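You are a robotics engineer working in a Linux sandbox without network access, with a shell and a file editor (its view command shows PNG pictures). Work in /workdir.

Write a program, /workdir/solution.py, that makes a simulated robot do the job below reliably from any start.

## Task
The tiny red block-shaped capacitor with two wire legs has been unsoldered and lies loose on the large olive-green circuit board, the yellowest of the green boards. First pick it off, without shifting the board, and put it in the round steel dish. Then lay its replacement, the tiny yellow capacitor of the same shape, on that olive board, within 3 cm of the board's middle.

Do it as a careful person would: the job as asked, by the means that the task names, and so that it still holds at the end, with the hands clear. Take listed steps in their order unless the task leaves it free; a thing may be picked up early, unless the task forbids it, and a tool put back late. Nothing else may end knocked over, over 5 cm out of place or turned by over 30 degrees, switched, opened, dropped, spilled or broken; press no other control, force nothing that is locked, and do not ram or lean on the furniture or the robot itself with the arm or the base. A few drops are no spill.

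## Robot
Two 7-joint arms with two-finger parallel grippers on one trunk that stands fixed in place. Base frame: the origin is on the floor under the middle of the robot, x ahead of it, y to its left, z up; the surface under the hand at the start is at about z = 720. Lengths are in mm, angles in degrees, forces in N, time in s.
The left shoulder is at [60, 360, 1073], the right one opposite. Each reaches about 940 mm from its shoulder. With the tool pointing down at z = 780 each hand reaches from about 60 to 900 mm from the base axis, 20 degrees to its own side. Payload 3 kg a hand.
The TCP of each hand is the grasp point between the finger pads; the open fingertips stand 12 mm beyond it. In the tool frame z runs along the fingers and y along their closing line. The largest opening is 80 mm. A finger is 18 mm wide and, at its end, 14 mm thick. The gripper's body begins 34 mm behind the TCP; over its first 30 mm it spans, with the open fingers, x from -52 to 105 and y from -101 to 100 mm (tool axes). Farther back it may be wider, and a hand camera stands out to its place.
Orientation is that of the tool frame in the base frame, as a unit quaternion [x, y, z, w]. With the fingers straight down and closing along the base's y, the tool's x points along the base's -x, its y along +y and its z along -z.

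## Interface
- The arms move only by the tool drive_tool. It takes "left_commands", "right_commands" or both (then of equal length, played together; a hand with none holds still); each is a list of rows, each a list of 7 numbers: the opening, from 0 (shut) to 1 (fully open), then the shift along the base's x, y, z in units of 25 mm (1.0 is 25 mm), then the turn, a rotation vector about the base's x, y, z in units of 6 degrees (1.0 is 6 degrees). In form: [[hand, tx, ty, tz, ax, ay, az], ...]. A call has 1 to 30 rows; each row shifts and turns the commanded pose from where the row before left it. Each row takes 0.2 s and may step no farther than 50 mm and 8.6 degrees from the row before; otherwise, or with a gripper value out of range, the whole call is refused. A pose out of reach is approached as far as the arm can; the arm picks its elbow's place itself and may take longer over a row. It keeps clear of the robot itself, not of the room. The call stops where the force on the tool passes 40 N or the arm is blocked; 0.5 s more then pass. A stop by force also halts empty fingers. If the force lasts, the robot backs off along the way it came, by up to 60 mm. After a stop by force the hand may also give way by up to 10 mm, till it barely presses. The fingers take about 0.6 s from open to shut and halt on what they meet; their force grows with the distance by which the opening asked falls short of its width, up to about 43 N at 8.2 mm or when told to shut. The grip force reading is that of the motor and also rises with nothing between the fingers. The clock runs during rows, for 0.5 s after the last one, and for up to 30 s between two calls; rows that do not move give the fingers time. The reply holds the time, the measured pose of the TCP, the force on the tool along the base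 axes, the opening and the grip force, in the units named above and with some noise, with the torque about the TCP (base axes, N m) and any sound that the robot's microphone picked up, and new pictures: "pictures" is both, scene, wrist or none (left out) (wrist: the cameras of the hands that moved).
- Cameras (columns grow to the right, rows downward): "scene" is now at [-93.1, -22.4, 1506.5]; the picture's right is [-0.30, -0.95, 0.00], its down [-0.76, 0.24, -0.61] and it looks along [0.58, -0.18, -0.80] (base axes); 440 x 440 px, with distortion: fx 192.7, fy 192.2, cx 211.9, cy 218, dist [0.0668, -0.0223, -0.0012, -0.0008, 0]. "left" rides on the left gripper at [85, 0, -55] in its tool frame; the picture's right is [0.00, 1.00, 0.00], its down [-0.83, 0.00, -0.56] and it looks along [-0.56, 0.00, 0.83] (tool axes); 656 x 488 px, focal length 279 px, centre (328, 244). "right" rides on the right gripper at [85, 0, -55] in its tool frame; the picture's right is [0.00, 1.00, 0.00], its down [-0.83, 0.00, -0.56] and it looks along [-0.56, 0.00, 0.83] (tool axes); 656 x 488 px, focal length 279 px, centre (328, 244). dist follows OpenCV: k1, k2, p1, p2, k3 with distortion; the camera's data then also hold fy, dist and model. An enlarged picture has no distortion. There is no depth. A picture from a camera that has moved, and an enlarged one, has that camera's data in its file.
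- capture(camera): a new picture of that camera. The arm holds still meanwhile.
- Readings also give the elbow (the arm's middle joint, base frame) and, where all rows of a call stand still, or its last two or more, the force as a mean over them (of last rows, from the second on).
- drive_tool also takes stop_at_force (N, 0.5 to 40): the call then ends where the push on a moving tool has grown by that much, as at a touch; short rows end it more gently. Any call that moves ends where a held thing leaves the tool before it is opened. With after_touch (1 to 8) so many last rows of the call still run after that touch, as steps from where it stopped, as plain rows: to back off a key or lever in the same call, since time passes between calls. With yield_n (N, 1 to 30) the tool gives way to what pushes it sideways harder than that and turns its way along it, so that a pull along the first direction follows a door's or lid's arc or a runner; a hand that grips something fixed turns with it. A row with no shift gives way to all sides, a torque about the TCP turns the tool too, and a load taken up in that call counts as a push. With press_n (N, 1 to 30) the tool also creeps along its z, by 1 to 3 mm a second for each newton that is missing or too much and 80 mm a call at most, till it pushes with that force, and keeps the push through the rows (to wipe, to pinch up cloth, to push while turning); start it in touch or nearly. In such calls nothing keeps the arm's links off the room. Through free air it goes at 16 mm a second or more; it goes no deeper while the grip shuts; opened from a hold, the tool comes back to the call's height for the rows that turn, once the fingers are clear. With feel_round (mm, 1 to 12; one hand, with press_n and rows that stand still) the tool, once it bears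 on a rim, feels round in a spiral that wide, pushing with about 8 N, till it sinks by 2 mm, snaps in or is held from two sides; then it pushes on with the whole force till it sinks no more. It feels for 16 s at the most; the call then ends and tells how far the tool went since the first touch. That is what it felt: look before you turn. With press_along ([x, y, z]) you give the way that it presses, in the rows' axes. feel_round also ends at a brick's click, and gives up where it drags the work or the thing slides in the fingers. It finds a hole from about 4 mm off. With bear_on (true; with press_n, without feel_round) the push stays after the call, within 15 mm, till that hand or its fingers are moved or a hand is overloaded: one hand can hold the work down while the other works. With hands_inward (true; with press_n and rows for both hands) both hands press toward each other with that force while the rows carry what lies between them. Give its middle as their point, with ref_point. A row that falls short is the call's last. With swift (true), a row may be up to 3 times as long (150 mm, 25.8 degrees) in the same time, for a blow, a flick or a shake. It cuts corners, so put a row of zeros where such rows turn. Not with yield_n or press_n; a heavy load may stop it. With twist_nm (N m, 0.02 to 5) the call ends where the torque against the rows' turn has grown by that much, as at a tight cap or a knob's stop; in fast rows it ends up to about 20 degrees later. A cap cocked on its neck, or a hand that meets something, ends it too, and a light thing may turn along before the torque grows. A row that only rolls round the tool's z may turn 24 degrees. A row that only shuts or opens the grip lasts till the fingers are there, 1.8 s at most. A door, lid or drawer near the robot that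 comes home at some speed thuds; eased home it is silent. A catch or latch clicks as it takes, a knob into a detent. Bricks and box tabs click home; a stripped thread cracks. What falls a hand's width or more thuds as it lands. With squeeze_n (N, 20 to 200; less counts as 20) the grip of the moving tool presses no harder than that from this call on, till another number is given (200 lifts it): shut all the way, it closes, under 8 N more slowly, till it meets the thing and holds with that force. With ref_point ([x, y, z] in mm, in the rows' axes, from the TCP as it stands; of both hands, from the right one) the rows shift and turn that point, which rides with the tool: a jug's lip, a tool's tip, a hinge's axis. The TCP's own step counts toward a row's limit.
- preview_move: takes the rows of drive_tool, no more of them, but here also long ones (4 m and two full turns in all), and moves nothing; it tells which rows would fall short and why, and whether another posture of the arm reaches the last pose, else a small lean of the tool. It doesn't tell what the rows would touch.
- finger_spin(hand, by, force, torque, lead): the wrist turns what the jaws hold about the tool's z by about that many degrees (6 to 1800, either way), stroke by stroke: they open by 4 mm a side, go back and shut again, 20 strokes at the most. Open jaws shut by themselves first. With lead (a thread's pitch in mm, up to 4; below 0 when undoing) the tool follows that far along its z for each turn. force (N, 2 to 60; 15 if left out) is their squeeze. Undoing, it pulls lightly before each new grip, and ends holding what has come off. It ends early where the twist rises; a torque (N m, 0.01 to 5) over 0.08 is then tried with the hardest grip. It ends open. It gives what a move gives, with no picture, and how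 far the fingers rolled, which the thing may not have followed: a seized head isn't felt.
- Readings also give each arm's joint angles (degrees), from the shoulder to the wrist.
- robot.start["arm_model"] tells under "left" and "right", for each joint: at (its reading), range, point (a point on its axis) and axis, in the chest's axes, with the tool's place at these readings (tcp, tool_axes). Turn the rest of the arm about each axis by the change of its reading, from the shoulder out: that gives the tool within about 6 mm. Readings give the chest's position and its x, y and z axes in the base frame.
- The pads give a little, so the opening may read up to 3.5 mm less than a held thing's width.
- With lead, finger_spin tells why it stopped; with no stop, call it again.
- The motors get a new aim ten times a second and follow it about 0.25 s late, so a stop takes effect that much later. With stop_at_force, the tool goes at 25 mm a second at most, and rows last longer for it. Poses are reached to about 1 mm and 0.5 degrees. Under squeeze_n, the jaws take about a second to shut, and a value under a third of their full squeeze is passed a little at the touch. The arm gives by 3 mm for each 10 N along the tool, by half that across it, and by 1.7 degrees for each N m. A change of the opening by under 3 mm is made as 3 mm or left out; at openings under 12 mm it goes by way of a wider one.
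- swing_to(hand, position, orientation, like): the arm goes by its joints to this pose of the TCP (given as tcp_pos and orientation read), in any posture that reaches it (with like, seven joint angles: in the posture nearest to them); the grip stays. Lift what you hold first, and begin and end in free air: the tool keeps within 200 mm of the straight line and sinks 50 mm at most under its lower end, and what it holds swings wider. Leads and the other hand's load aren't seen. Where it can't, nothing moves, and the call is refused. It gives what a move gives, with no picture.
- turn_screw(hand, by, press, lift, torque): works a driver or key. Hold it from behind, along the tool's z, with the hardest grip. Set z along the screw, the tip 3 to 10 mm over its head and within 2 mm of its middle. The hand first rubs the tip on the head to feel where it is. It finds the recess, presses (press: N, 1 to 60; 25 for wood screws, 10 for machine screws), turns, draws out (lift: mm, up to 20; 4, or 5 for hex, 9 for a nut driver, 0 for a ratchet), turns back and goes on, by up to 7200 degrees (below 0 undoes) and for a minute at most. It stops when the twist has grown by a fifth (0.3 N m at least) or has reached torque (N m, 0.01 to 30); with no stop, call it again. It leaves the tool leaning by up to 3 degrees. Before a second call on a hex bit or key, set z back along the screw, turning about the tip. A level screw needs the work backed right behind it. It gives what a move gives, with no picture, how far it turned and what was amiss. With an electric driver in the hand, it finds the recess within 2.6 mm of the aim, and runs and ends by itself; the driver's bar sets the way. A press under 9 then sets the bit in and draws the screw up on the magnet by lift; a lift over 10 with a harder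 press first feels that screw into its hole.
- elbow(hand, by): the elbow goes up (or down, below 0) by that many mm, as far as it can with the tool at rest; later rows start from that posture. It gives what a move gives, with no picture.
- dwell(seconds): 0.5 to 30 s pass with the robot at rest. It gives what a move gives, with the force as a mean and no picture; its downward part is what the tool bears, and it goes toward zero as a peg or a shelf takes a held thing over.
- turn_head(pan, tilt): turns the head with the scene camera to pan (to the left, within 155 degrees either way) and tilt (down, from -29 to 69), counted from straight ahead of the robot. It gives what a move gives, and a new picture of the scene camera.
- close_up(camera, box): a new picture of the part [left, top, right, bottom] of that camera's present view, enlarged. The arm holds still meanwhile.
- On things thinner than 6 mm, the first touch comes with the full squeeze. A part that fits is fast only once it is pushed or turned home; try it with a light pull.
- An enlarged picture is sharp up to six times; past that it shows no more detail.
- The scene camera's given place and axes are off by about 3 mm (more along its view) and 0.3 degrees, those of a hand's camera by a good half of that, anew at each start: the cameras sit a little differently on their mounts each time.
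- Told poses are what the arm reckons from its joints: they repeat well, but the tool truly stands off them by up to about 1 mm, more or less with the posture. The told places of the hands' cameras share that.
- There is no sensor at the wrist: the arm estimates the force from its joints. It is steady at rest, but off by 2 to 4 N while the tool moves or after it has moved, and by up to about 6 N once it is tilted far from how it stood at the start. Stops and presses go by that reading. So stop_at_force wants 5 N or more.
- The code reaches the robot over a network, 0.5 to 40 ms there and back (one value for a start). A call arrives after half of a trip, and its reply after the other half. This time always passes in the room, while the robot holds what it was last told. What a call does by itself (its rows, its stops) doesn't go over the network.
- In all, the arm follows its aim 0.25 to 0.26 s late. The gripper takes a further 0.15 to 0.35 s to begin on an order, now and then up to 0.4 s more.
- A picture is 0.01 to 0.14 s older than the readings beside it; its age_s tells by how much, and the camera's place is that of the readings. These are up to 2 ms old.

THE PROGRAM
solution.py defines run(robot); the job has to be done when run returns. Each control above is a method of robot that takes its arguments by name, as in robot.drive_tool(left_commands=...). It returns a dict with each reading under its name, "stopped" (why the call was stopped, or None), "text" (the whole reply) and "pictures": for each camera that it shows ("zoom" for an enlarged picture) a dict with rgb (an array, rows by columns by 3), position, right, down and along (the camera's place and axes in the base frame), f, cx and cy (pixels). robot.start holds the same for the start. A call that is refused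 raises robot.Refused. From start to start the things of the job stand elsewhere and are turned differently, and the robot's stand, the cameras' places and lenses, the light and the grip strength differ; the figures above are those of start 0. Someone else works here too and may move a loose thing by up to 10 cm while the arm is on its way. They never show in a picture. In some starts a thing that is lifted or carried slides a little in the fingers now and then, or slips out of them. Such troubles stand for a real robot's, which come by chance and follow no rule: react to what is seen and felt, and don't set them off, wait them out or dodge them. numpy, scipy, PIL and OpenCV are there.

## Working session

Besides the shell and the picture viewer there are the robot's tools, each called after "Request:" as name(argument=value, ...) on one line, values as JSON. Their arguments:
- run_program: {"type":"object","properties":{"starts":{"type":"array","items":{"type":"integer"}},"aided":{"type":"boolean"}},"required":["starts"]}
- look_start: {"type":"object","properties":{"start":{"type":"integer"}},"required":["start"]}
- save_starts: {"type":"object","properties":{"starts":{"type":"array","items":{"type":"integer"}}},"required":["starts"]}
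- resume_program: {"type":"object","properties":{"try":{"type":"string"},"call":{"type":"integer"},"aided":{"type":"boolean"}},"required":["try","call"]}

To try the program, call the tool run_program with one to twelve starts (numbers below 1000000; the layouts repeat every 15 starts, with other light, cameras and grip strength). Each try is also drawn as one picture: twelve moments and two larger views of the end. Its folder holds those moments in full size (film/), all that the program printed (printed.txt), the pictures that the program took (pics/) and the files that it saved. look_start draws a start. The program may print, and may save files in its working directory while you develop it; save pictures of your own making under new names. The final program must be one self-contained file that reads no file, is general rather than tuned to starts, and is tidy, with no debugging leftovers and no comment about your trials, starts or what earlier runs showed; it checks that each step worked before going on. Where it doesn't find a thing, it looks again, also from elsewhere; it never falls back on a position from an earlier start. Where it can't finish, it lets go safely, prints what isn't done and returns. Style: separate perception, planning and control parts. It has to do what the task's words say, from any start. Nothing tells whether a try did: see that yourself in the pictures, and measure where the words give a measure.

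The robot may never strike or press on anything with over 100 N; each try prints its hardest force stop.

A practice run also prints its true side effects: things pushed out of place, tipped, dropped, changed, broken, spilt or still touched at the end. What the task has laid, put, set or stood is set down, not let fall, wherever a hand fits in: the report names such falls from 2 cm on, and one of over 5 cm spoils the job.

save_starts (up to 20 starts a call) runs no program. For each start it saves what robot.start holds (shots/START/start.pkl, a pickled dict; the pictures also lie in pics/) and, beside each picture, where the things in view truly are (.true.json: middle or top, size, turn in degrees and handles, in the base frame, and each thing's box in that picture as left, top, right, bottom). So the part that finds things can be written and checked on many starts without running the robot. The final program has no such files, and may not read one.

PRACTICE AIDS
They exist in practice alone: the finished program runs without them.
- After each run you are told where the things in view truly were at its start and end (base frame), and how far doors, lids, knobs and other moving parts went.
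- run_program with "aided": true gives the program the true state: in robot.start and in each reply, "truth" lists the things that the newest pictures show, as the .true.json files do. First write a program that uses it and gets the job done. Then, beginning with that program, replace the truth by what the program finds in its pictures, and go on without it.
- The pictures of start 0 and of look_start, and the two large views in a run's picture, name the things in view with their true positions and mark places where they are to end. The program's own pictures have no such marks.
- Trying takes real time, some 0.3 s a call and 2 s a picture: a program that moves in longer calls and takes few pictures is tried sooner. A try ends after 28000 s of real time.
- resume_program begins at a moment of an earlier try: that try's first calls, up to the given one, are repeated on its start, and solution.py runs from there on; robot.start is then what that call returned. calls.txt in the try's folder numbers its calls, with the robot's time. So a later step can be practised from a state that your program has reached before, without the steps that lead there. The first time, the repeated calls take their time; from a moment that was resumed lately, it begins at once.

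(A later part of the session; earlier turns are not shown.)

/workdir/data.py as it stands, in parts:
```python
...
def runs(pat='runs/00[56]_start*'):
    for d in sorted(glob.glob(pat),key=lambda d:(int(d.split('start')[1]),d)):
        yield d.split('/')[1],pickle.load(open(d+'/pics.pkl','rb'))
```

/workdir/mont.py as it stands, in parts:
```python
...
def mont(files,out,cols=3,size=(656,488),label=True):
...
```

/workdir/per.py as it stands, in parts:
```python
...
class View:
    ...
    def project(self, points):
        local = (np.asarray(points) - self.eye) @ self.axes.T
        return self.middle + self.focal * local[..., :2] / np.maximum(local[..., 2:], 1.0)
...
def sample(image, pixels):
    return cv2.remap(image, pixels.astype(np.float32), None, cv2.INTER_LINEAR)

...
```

View /workdir/my/a.png

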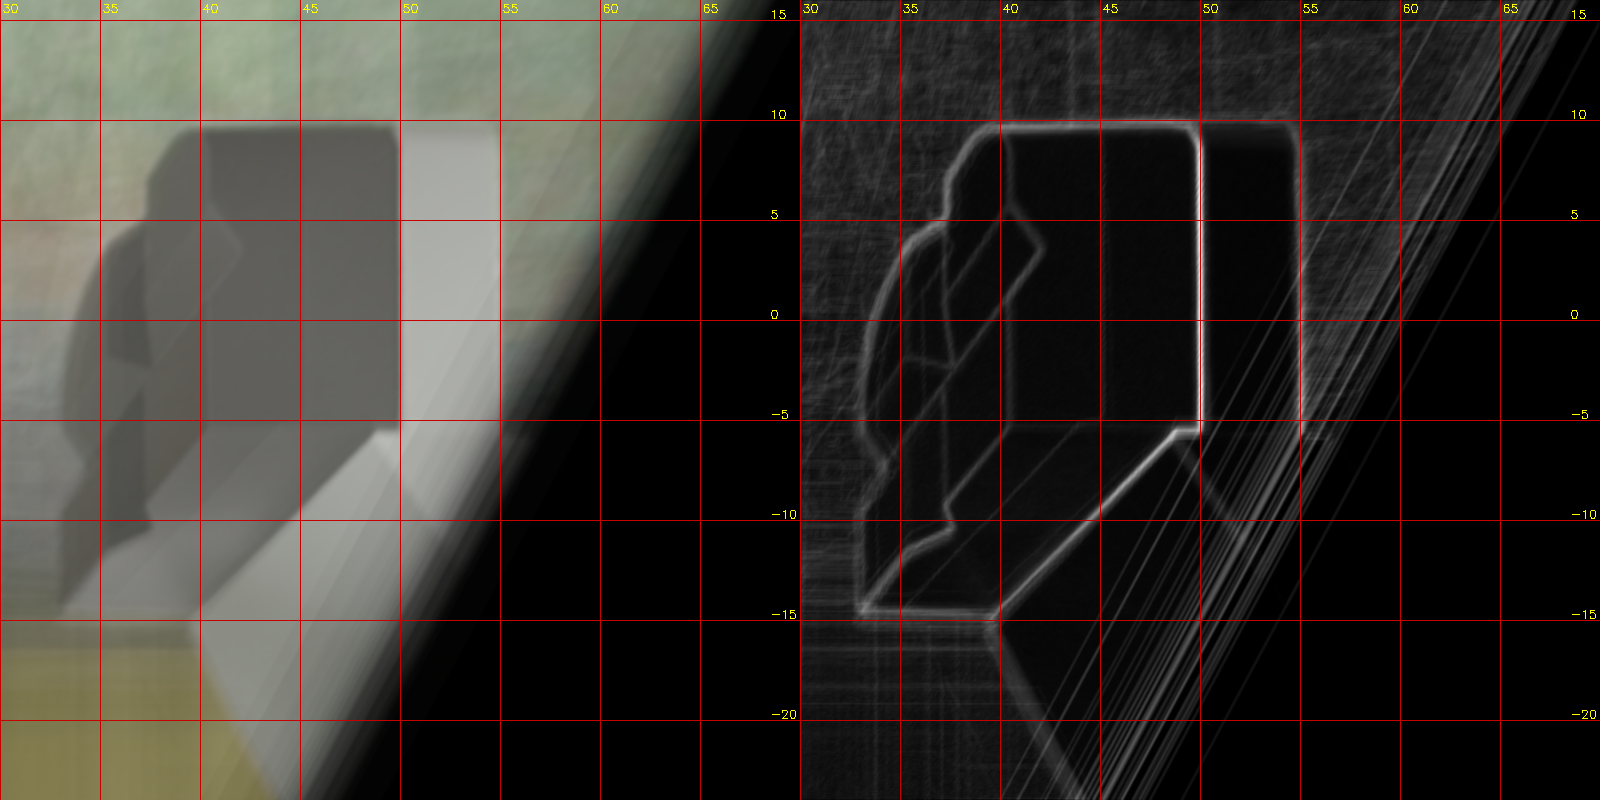

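```bash
cd /workdir && ls && cat aided.py
```

```text
aided.py
data.py
devlib.py
mont.py
my
per.py
pics
runs
shots
solution.py
start0
t1.py
t2.py
tr.py
import numpy as np, pickle
from dataclasses import dataclass, replace
from scipy.spatial.transform import Rotation
np.set_printoptions(precision=1,suppress=True,linewidth=200)
LOG=open('log.txt','w'); say=print
def print(*a): say(*a,file=LOG,flush=True)
SIDE={'left':1,'right':-1}
UP=np.array([0,0,1.])
@dataclass
class Pose:
    point: np.ndarray
    yaw: float=0.
    lean: float=0.
    @property
    def rotation(s): return Rotation.from_euler('ZY',[s.yaw,180+s.lean],degrees=True)
    def shifted(s,t): return replace(s,point=s.point+s.rotation.apply(t))
    def at_height(s,z): return replace(s,point=np.array([*s.point[:2],z]))
def shoulder(h): return np.array([60,360.*SIDE[h],1073])
def bearing(h,p):
    v=p-shoulder(h); return np.degrees(np.arctan2(v[1],v[0]))
def stretch(h,pose):
    z=pose.rotation.apply(UP); v=pose.point-207*z-shoulder(h); a=v@z; return np.hypot(np.sqrt(v@v-a*a)-88,a)
def strain(h,pose):
    roll=SIDE[h]*(pose.yaw-bearing(h,pose.point))
    ds=[stretch(h,p) for p in (pose,pose.shifted([0,0,-120]))]
    if not -190<=roll<=100 or max(ds)>717 or min(ds)<225: return np.inf
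    return pose.lean+0.03*abs(roll)+0.6*max(0,max(ds)-700)+0.3*max(0,260-min(ds))
def grip_pose(c,floor,yaw,lean):
    s,co=np.sin(np.radians(lean)),np.cos(np.radians(lean))
    return Pose(np.array(c,float),yaw,lean).shifted([9*s,0,-9.5]).at_height(floor+1.5+12*co+9*s)
def best(h,c,floor,yaws,maxlean):
    o=[(strain(h,p)+e,p) for y,e in yaws for l in range(0,maxlean+1,3) for p in [grip_pose(c,floor,y,l)]]
    return min(o,key=lambda t:t[0])
def proj(p,X):
    v=np.array(X)-p['position']; z=v@p['along']; return np.array([p['cx']+p['f']*(v@p['right'])/z,p['cy']+p['f']*(v@p['down'])/z])
class Bot:
    def __init__(s,r): s.r=r; s.st=dict(r.start); s.op={'left':80,'right':80}; s.pics=[]; s.T={}; s.note(r.start)
    def note(s,r):
        t=r.get('truth') or []
        for x in (t['things'] if isinstance(t,dict) else t):
            o=s.T.get(x['name'])
            if o and (np.linalg.norm(np.subtract(o['centre'],x['centre']))>0.5 or o.get('yaw')!=x.get('yaw')): print('     MOVED',s.st['time'],x['name'],o['centre'],x['centre'],x.get('yaw'),x.get('tilt'))
            s.T[x['name']]=x
    def pose(s,h):
        p=np.array(s.st[h+'_tcp_pos']); m=Rotation.from_quat(s.st[h+'_orientation']).as_matrix()
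        yaw=np.degrees(np.arctan2(-m[0,1],m[1,1])); near=bearing(h,p)+SIDE[h]*s.st[h+'_joint angles'][6]
        return Pose(p,near+(yaw-near+180)%360-180,np.degrees(np.arcsin(m[2,0])))
    def move(s,h,goal,step=35,tag='',**kw):
        a=s.pose(h); n=int(np.ceil(max(np.linalg.norm(goal.point-a.point)/step,np.hypot(goal.yaw-a.yaw,goal.lean-a.lean)/7.5,1)))
        rows=[]; last=Rotation.from_quat(s.st[h+'_orientation'])
        for t in np.arange(1,n+1)/n:
            r=Pose(0,a.yaw+t*(goal.yaw-a.yaw),a.lean+t*(goal.lean-a.lean)).rotation
            rows.append([s.op[h]/80,*((goal.point-a.point)/n/25),*((r*last.inv()).as_rotvec(degrees=True)/6)]); last=r
        rows.append([s.op[h]/80]+[0]*6)
        s.drive(h,rows,**kw); b=s.pose(h)
        print(tag,s.st['time'],h,goal.point,'%.0f %.0f'%(goal.yaw,goal.lean),'err',b.point-goal.point,'%.1f %.1f'%(b.yaw-goal.yaw,b.lean-goal.lean),'w',s.st[h+'_width'],'F',s.st[h+'_contact_force'],'j',s.st[h+'_joint angles'],'d %.0f'%stretch(h,goal))
    def drive(s,h,rows,**kw):
        for i in range(0,len(rows),30):
            r=s.r.drive_tool(**{h+'_commands':rows[i:i+30]},**kw); s.st.update(r)
            extra=[l for l in r['text'].split('\n') if not l.startswith(('left_','right_','chest','head','time','left joints','right joints'))]
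            if extra: print('  !!',r['stopped'] is not None,extra)
            if r['stopped']: break
    def grip(s,h,w,**kw):
        s.op[h]=w; s.drive(h,[[w/80]+[0]*6]*2,**kw); print('grip',s.st['time'],w,s.st[h+'_width'],s.st[h+'_gripper_force'])
    def keep(s,r,key,tag):
        s.note(r); p=r['pictures'][key]; s.pics.append(dict(p,tag=tag,st={k:v for k,v in s.st.items() if k not in('pictures','truth')},T=dict(s.T))); return p
    def cap(s,c,tag): return s.keep(s.r.capture(camera=c),c,(c,tag))
    def zoom(s,c,X,rad,tag,p=None):
        if p is None:
            q=s.pose(c); r=q.rotation; p=dict(position=q.point+r.apply([85,0,-55]),right=r.apply([0,1,0]),down=r.apply([-.827,0,-.562]),along=r.apply([-.562,0,.827]),f=278.6,cx=328,cy=244); size=np.array([656,488])
        else: size=np.array([440,440])
        h=min(rad*p['f']/((X-p['position'])@p['along']),size[1]/2); u=np.clip(proj(p,X),h,size-h)
        return s.keep(s.r.close_up(camera=c,box=[int(v) for v in (*(u-h),*(u+h))]),'zoom',(c,tag))
    def travel(s,h,goal,tag=''):
        a=s.pose(h); z=830
        if a.point[2]<z-5: s.move(h,a.at_height(z))
        s.move(h,goal.at_height(max(z,goal.point[2])),tag=tag)
        if goal.point[2]<z: s.move(h,goal)
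    def park(s,h): s.travel(h,Pose(np.array([420,560.*SIDE[h],1020])),'park')
def run(robot):
    b=Bot(robot)
    for h in SIDE: b.keep(robot.start,h,(h,'start'))
    for h in SIDE: b.zoom(h,b.pose(h).point,45,'fingers')
    for h in SIDE: b.park(h)
    def survey(tag):
        sc=b.keep(robot.turn_head(pan=-8,tilt=52),'scene',('scene',tag))
        for X in ([390,110,720],[390,-290,720],[760,110,720],[760,-290,720]): b.zoom('scene',np.array(X),240,tag+'tile',sc)
        return sc
    sc=survey('first')
    def body(n):
        t=b.T[n]; y=np.radians(t['yaw']); return np.array(t['centre'])+4*np.array([np.cos(y),np.sin(y),0]),t['yaw'],t['foot_top_z'][0]+(.5 if t['centre'][2]>750 else 0)
    def grips(y): return [(y+180*k,0) for k in range(-2,3)]+[(y+90+180*k,15) for k in range(-3,3)]
    free=[(y,0) for y in range(-270,271,15)]
    def target(n):
        if 'dish' in n:
            c=np.array(b.T[n]['centre']); v=c-b.T['blackened glass fuse']['centre'] if 'blackened glass fuse' in b.T else np.array([1,0,0.]); v[2]=0
            return c+18*v/np.linalg.norm(v),734,15
        return np.array(b.T[n]['centre'])-[5,0,0],755.5,33
    try:
      for n,dest in (('red film capacitor','steel parts dish'),('new yellow film capacitor','olive power supply board')):
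        for attempt in range(4):
            c,y,fl=body(n); t,tf,ml=target(dest)
            costs={h:best(h,c,fl,grips(y),33)[0]+best(h,t,tf,free,ml)[0] for h in SIDE}; h=min(costs,key=costs.get); print(n,costs)
            g=best(h,c,fl,grips(y),33)[1]
            b.op[h]=32
            b.travel(h,g.shifted([0,0,-140]),'far'); b.cap(h,'capfar')
            if np.linalg.norm(body(n)[0]-c)>3: say('moved',n,b.st['time'],c,body(n)); b.park(h); continue
            side=min((g.shifted([0,k,-55]) for k in (-45,45)),key=lambda p:abs(stretch(h,p)-480))
            b.move(h,side); b.zoom(h,c,30,'capA')
            b.move(h,g.shifted([0,0,-40])); b.zoom(h,c,30,'capB'); b.cap(h,'capBfull')
            if np.linalg.norm(body(n)[0]-c)>3: say('moved',n,b.st['time'],c,body(n)); b.park(h); continue
            b.move(h,g.shifted([0,0,-10])); b.move(h,g,step=2,stop_at_force=6,tag='down'); b.zoom(h,c,30,'atgrip')
            def low(p): return p.at_height(grip_pose(p.point,770,p.yaw,p.lean).point[2])
            b.grip(h,0,squeeze_n=30); b.move(h,low(g),step=15,tag='lift'); b.zoom(h,b.pose(h).shifted([0,0,10]).point,30,'held')
            if b.st[h+'_width']>5:
                p=best(h,t,tf+2,free,ml)[1]
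                b.move(h,low(p),tag='carry'); b.cap(h,'destlow')
                if np.linalg.norm(target(dest)[0]-t)>10: say('dest moved',b.st['time'])
                t,tf,ml=target(dest); p=best(h,t,tf+2,free,ml)[1]
            if b.st[h+'_width']>5:
                b.move(h,low(p)); b.zoom(h,b.pose(h).shifted([0,0,10]).point,30,'held')
            if b.st[h+'_width']<5:
                b.cap(h,'lost'); say('lost',n,b.st['time'],b.pose(h).point); b.op[h]=80; b.move(h,b.pose(h).shifted([0,0,-110])); b.cap(h,'lostfar'); b.park(h); survey('lost'); say(b.T[n])
                if 'dish' in dest and np.linalg.norm(np.subtract(b.T[n]['centre'],b.T[dest]['centre']))<65: break
                continue
            b.move(h,p.shifted([0,0,-6])); b.move(h,p,step=2,stop_at_force=6,tag='set'); b.grip(h,b.st[h+'_width']+8)
            b.move(h,p.shifted([0,0,-50]),step=15); b.zoom(h,t,40,'laid'); b.op[h]=80; b.move(h,p.shifted([0,0,-140])); b.cap(h,'laidfar'); b.move(h,min((p.shifted([0,k,-140]) for k in (-60,60)),key=lambda p:abs(stretch(h,p)-480))); b.cap(h,'laidfar2'); b.park(h); break
      survey('last')
    finally: pickle.dump(b.pics,open('pics.pkl','wb'))
```

```bash
cd /workdir && cat per.py && cat t1.py && cat data.py && cat mont.py && cat t2.py; ls runs my
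```

```text
import itertools
import cv2
import numpy as np
from scipy import ndimage, optimize
from scipy.spatial.transform import Rotation
UP=np.array([0,0,1.])
class View:
    def __init__(self, picture, shift=0.0):
        self.rgb = np.asarray(picture["rgb"], np.float32) / 255
        self.eye = np.asarray(picture["position"], float) + shift
        self.axes = np.array([picture[k] for k in ("right", "down", "along")], float)
        self.focal = picture["f"]
        self.middle = np.array([picture["cx"], picture["cy"]]) - 0.5
    def project(self, points):
        local = (np.asarray(points) - self.eye) @ self.axes.T
        return self.middle + self.focal * local[..., :2] / np.maximum(local[..., 2:], 1.0)
    def rays(self, pixels):
        return (np.asarray(pixels) - self.middle) / self.focal @ self.axes[:2] + self.axes[2]
    def on_level(self, pixels, z):
        rays = self.rays(pixels)
        return self.eye + rays * (z - self.eye[2]) / rays[..., 2:]
def sample(image, pixels):
    return cv2.remap(image, pixels.astype(np.float32), None, cv2.INTER_LINEAR)

def finger_edges(opening, pad=10., outer=15., tip=(7.6,11), top=-6.5):
    edges=[]
    for side in (-1,1):
        y=lambda d: side*(opening/2+d)
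        edges+=[((9,y(pad),-5),(9,y(pad),7)),((9,y(outer),-5),(9,y(outer),7)),((tip[0],y(2),tip[1]),(tip[0],y(14),tip[1])),((-9,y(2),top),(-9,y(8),top))]
    return np.array(edges,float)
def mount_error(view, tcp, rotation, opening, full=False, **kw):
    ends = tcp + finger_edges(opening,**kw) @ rotation.as_matrix().T
    points = np.linspace(ends[:,0], ends[:,1], 16)
    run = np.diff(view.project(ends),axis=1)[:,0]; run/=np.linalg.norm(run,axis=1,keepdims=True)
    best = np.zeros(3)
    for span, blur in ((6.0, 0.45), (0.8, 0.2)):
        smooth = cv2.GaussianBlur(np.sqrt(view.rgb), (0,0), blur*view.focal/100)
        dx, dy = cv2.Sobel(smooth,-1,1,0), cv2.Sobel(smooth,-1,0,1)
        shifts = best + np.array(list(itertools.product(np.linspace(-span,span,21),repeat=3)))
        px = view.project(points.reshape(1,-1,3) - rotation.apply(shifts)[:,None])
        r=np.tile(run,(16,1))
        step = np.linalg.norm(sample(dx,px)*r[:,1:] - sample(dy,px)*r[:,:1],axis=2)
        score = np.sqrt(step).mean(1)
        best = shifts[score.argmax()]
    return (best,score.max()) if full else best

HUES={'red':(5,16),'yellow':(49,14)}
def hsv_of(rgb,blur=1.0):
    return np.moveaxis(cv2.cvtColor(cv2.GaussianBlur(rgb,(0,0),blur),cv2.COLOR_RGB2HSV),2,0)
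def colour_mask(rgb,colour,smin=0.5):
    hue,sat,val=hsv_of(rgb)
    middle,spread=HUES[colour]
    return (np.abs((hue-middle+180)%360-180)<spread)&(sat>smin)&(val>0.15)
def hulls(mask):
    found,_=cv2.findContours(mask.astype(np.uint8),cv2.RETR_EXTERNAL,cv2.CHAIN_APPROX_SIMPLE)
    return [cv2.convexHull(c)[:,0].astype(np.float32) for c in found]
def tangent_planes(view,hull,count=36):
    angle=np.linspace(0,2*np.pi,count,endpoint=False)
    out=np.c_[np.cos(angle),np.sin(angle)]
    reach=((hull-view.middle)@out.T).max(0)+0.5
    normals=np.c_[out,-reach/view.focal]@view.axes
    normals/=np.linalg.norm(normals,axis=1,keepdims=True)
    return np.c_[normals,normals@view.eye]
def fit_block(planes,guess,half=(10,7,4),r=2.5):
    n,d=planes[:,:3],planes[:,3]; half=np.array(half,float)
    def gaps(q):
        axes=Rotation.from_euler('z',q[3],degrees=True).as_matrix()
        return n@q[:3]+np.abs(n@axes)@(half-r)+r+q[4]-d
    f=min((optimize.least_squares(gaps,[*guess,y,0],loss='soft_l1',f_scale=0.15) for y in (20,65,110,155)),key=lambda f:f.cost)
    return f.x,f.fun
from per import *; from data import *; from mont import mont
LOOSE={'red':(-25,50,0.3),'yellow':(35,68,0.3)}
def outline(v,col):
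    H=max(hulls(colour_mask(v.rgb,col)),key=cv2.contourArea)
    core=cv2.fillConvexPoly(np.zeros(v.rgb.shape[:2],np.uint8),H.astype(int),1)
    near=ndimage.distance_transform_edt(core==0)<0.2*np.sqrt(core.sum())
    hue,sat,val=hsv_of(v.rgb,1.2); lo,hi,sm=LOOSE[col]
    m=((hue-lo)%360<hi-lo)&(sat>sm)&(sat*val>0.05)&near
    m=cv2.morphologyEx((m|core).astype(np.uint8),cv2.MORPH_OPEN,cv2.getStructuringElement(cv2.MORPH_ELLIPSE,(21,21)))
    return max(hulls(m),key=cv2.contourArea)
S=[];ims=[]
for n,P in runs():
    if n=='005_start6': continue
    k=0
    for a,b in zip(P,P[1:]):
        if a['tag'][1]!='capA': continue
        col='red' if k==0 else 'yellow'; k+=1
        t=b['T']['red film capacitor' if col=='red' else 'new yellow film capacitor']; y=np.radians(t['yaw']); c=np.array(t['centre'])+4*np.array([np.cos(y),np.sin(y),0])
        pl=[]
        for p in (a,b):
            v=View(p); H=outline(v,col); pl.append(tangent_planes(v,H))
            im=p['rgb'][...,::-1].copy(); cv2.polylines(im,[H.astype(int)],True,(255,0,255),1); ims.append(im[120:380,200:460])
        S.append((n,col,a['tag'][0],np.vstack(pl),c,t['yaw'],Rotation.from_quat(b['st'][a['tag'][0]+'_orientation'])))
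def tot(q): return np.concatenate([fit_block(s[3],s[4],(10,q[0],q[1]),q[2])[1] for s in S[::3]])
f=optimize.least_squares(tot,[7,4,2.5],diff_step=0.01,max_nfev=6,loss='soft_l1',f_scale=.1); print(f.x)
out=[]
for s in S:
    x,res=fit_block(s[3],s[4],(10,7,4),f.x[2]); e=s[6].inv().apply(s[4]-x[:3])
    print(s[0],s[1],s[2],'tool offs',e,'dyaw %.1f bias %.2f rms %.2f'%((x[3]-s[5])%180-90,x[4],res.std())); out.append((s[0],s[1],s[2],e))
pickle.dump(out,open('my/offs.pkl','wb'))
mont(ims[:36],'my/a.png',12,(160,160))
import pickle,glob,numpy as np,cv2
np.set_printoptions(precision=2,suppress=True,linewidth=200)
def runs(pat='runs/00[56]_start*'):
    for d in sorted(glob.glob(pat),key=lambda d:(int(d.split('start')[1]),d)):
        yield d.split('/')[1],pickle.load(open(d+'/pics.pkl','rb'))
import cv2,numpy as np,sys
def mont(files,out,cols=3,size=(656,488),label=True):
    ims=[]
    for f in files:
        i=cv2.imread(f) if isinstance(f,str) else f
        s=min(size[0]/i.shape[1],size[1]/i.shape[0])
        i=cv2.resize(i,(int(i.shape[1]*s),int(i.shape[0]*s)),interpolation=cv2.INTER_AREA)
        c=np.zeros((size[1],size[0],3),np.uint8); c[:i.shape[0],:i.shape[1]]=i
        if label and isinstance(f,str): cv2.putText(c,'/'.join(f.split('/')[-3::2]),(3,12),0,0.4,(0,255,255),1)
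        ims.append(c)
    while len(ims)%cols: ims.append(np.zeros_like(ims[0]))
    cv2.imwrite(out,np.vstack([np.hstack(ims[i:i+cols]) for i in range(0,len(ims),cols)]))
if __name__=='__main__':
    w=int(sys.argv[3])
    mont(sys.argv[4:],sys.argv[1],int(sys.argv[2]),(w,w*488//656))
from per import *; from data import *; from mont import mont
offs=pickle.load(open('my/offs.pkl','rb'))
def align(view,tcp,R,start):
    E=[];sg=[]
    for s in (-1,1):
        E+=[((9,s*50,-4),(9,s*50,6)),((7.6,s*42,11),(7.6,s*54,11))]
    ends=tcp+np.array(E,float)@R.as_matrix().T; pts=np.linspace(ends[:,0],ends[:,1],16)
    run=np.diff(view.project(ends),axis=1)[:,0]; run/=np.linalg.norm(run,axis=1,keepdims=True); r=np.tile(run,(16,1)); best=start
    for span,blur in ((2.5,.3),(.4,.2)):
        sm=cv2.GaussianBlur(np.sqrt(view.rgb),(0,0),blur*view.focal/100); dx,dy=cv2.Sobel(sm,-1,1,0),cv2.Sobel(sm,-1,0,1)
        sh=best+np.array(list(itertools.product(np.linspace(-span,span,21),repeat=3)))
        px=view.project(pts.reshape(1,-1,3)-R.apply(sh)[:,None])
        best=sh[np.sqrt(np.linalg.norm(sample(dx,px)*r[:,1:]-sample(dy,px)*r[:,:1],axis=2)).mean(1).argmax()]
    return best
acc=[];D={'left':[],'right':[]};C={'left':[],'right':[]}
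for n,P in runs():
    for p in P:
        h,t=p['tag']; o=[e for a,b,c,e in offs if a==n and c==h]
        if t!='fingers' or not o: continue
        v=View(p); st=p['st']; tcp=np.array(st[h+'_tcp_pos']); R=Rotation.from_quat(st[h+'_orientation'])
        e=align(v,tcp,R,np.mean(o,0)); D[h].append(e-np.mean(o,0)); v.eye+=R.apply(e); C[h].append(R.inv().apply(v.eye-tcp))
        Y,Z=np.meshgrid(np.arange(30,70,.05),np.arange(16,-24,-.05))
        for s in (-1,1): acc.append(sample(np.sqrt(v.rgb),v.project(tcp+np.dstack([0*Y+9,s*Y,Z])@R.as_matrix().T)))
for h in D: print(h,'finger-cap',np.median(D[h],0),np.std(D[h],0),'cam',np.mean(C[h],0),np.std(C[h],0)); print(np.array(D[h]).T)
m=np.mean(acc,0); g=np.mean([np.linalg.norm(np.hypot(cv2.Sobel(a,-1,1,0),cv2.Sobel(a,-1,0,1)),axis=2) for a in acc],0); g=np.dstack([g/g.max()]*3)
o=[]
for im in (m[...,::-1],g):
    im=(im*255).astype(np.uint8).copy()
    for k in range(0,40,5):
        cv2.line(im,(k*20,0),(k*20,800),(0,0,200),1); cv2.line(im,(0,k*20+20),(800,k*20+20),(0,0,200),1); cv2.putText(im,str(30+k),(k*20+2,12),0,.4,(0,255,255)); cv2.putText(im,str(15-k),(770,k*20+18),0,.4,(0,255,255))
    o.append(im)
cv2.imwrite('my/a.png',np.hstack(o))
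my:
a.png
lefts.png
offs.pkl
scenes.png

runs:
002_start0
003_start6
004_start6
005_start1
005_start2
005_start6
005_start7
006_start10
006_start11
006_start12
006_start13
006_start14
006_start15
006_start3
006_start4
006_start5
006_start6
006_start8
006_start9
```

```bash
cd /workdir && cat > t3.py <<'E'
from per import *; from data import *; from mont import mont
ims=[]
for n,P in runs('runs/006_start*'):
    tiles=[View(p) for p in P if p['tag'][1]=='firsttile']
    X,Y=np.meshgrid(np.arange(1000,150,-2.),np.arange(350,-520,-2.),indexing='ij')
    G=np.dstack([X,Y,0*X+740]); acc=0;w=0
    for v in tiles:
        px=v.project(G); m=np.minimum(px,439-px).min(2).clip(0,20)[...,None]
        acc=acc+m*sample(v.rgb,px); w=w+m
    im=(acc/np.maximum(w,1e-6)*255).astype(np.uint8)[...,::-1].copy(); cv2.putText(im,n,(3,12),0,.4,(0,255,255)); ims.append(im)
mont(ims,'my/a.png',4,(435,425))
E
python3 t3.py
```

```text
(no output)
```

View /workdir/my/a.png

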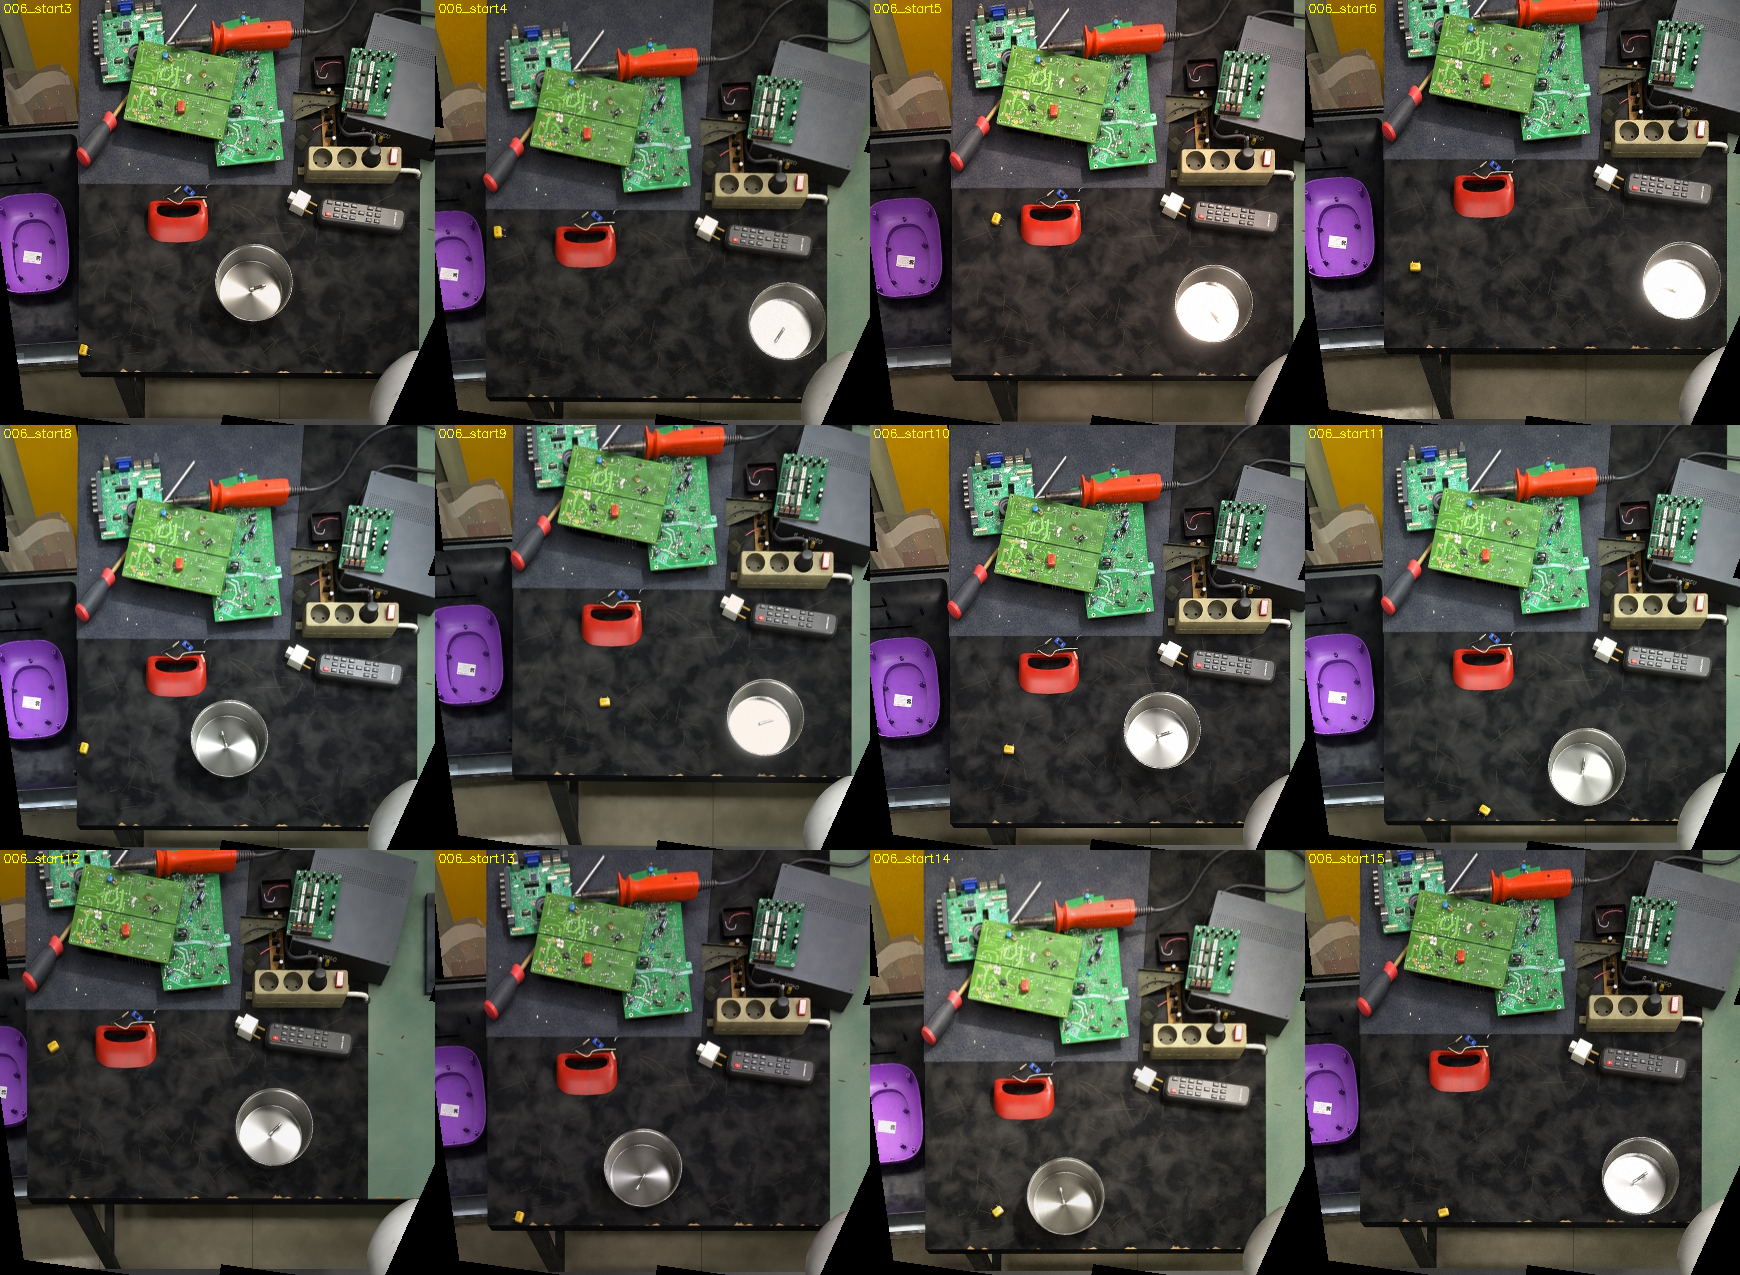

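```bash
cd /workdir && cat > t4.py <<'E'
from per import *; from data import *; from mont import mont
import sys
ims=[]
for n,P in runs('runs/006_start*'):
    L=[p for p in P if p['tag'][1]==sys.argv[1]]
    p=L[int(sys.argv[2])]
    im=p['rgb'][...,::-1].copy(); cv2.putText(im,n,(3,12),0,.5,(0,255,255)); ims.append(im)
mont(ims,sys.argv[3],4,(440,328))
E
python3 t4.py destlow 0 my/a.png; python3 t4.py held -1 my/b.png
```

```text
(no output)
```

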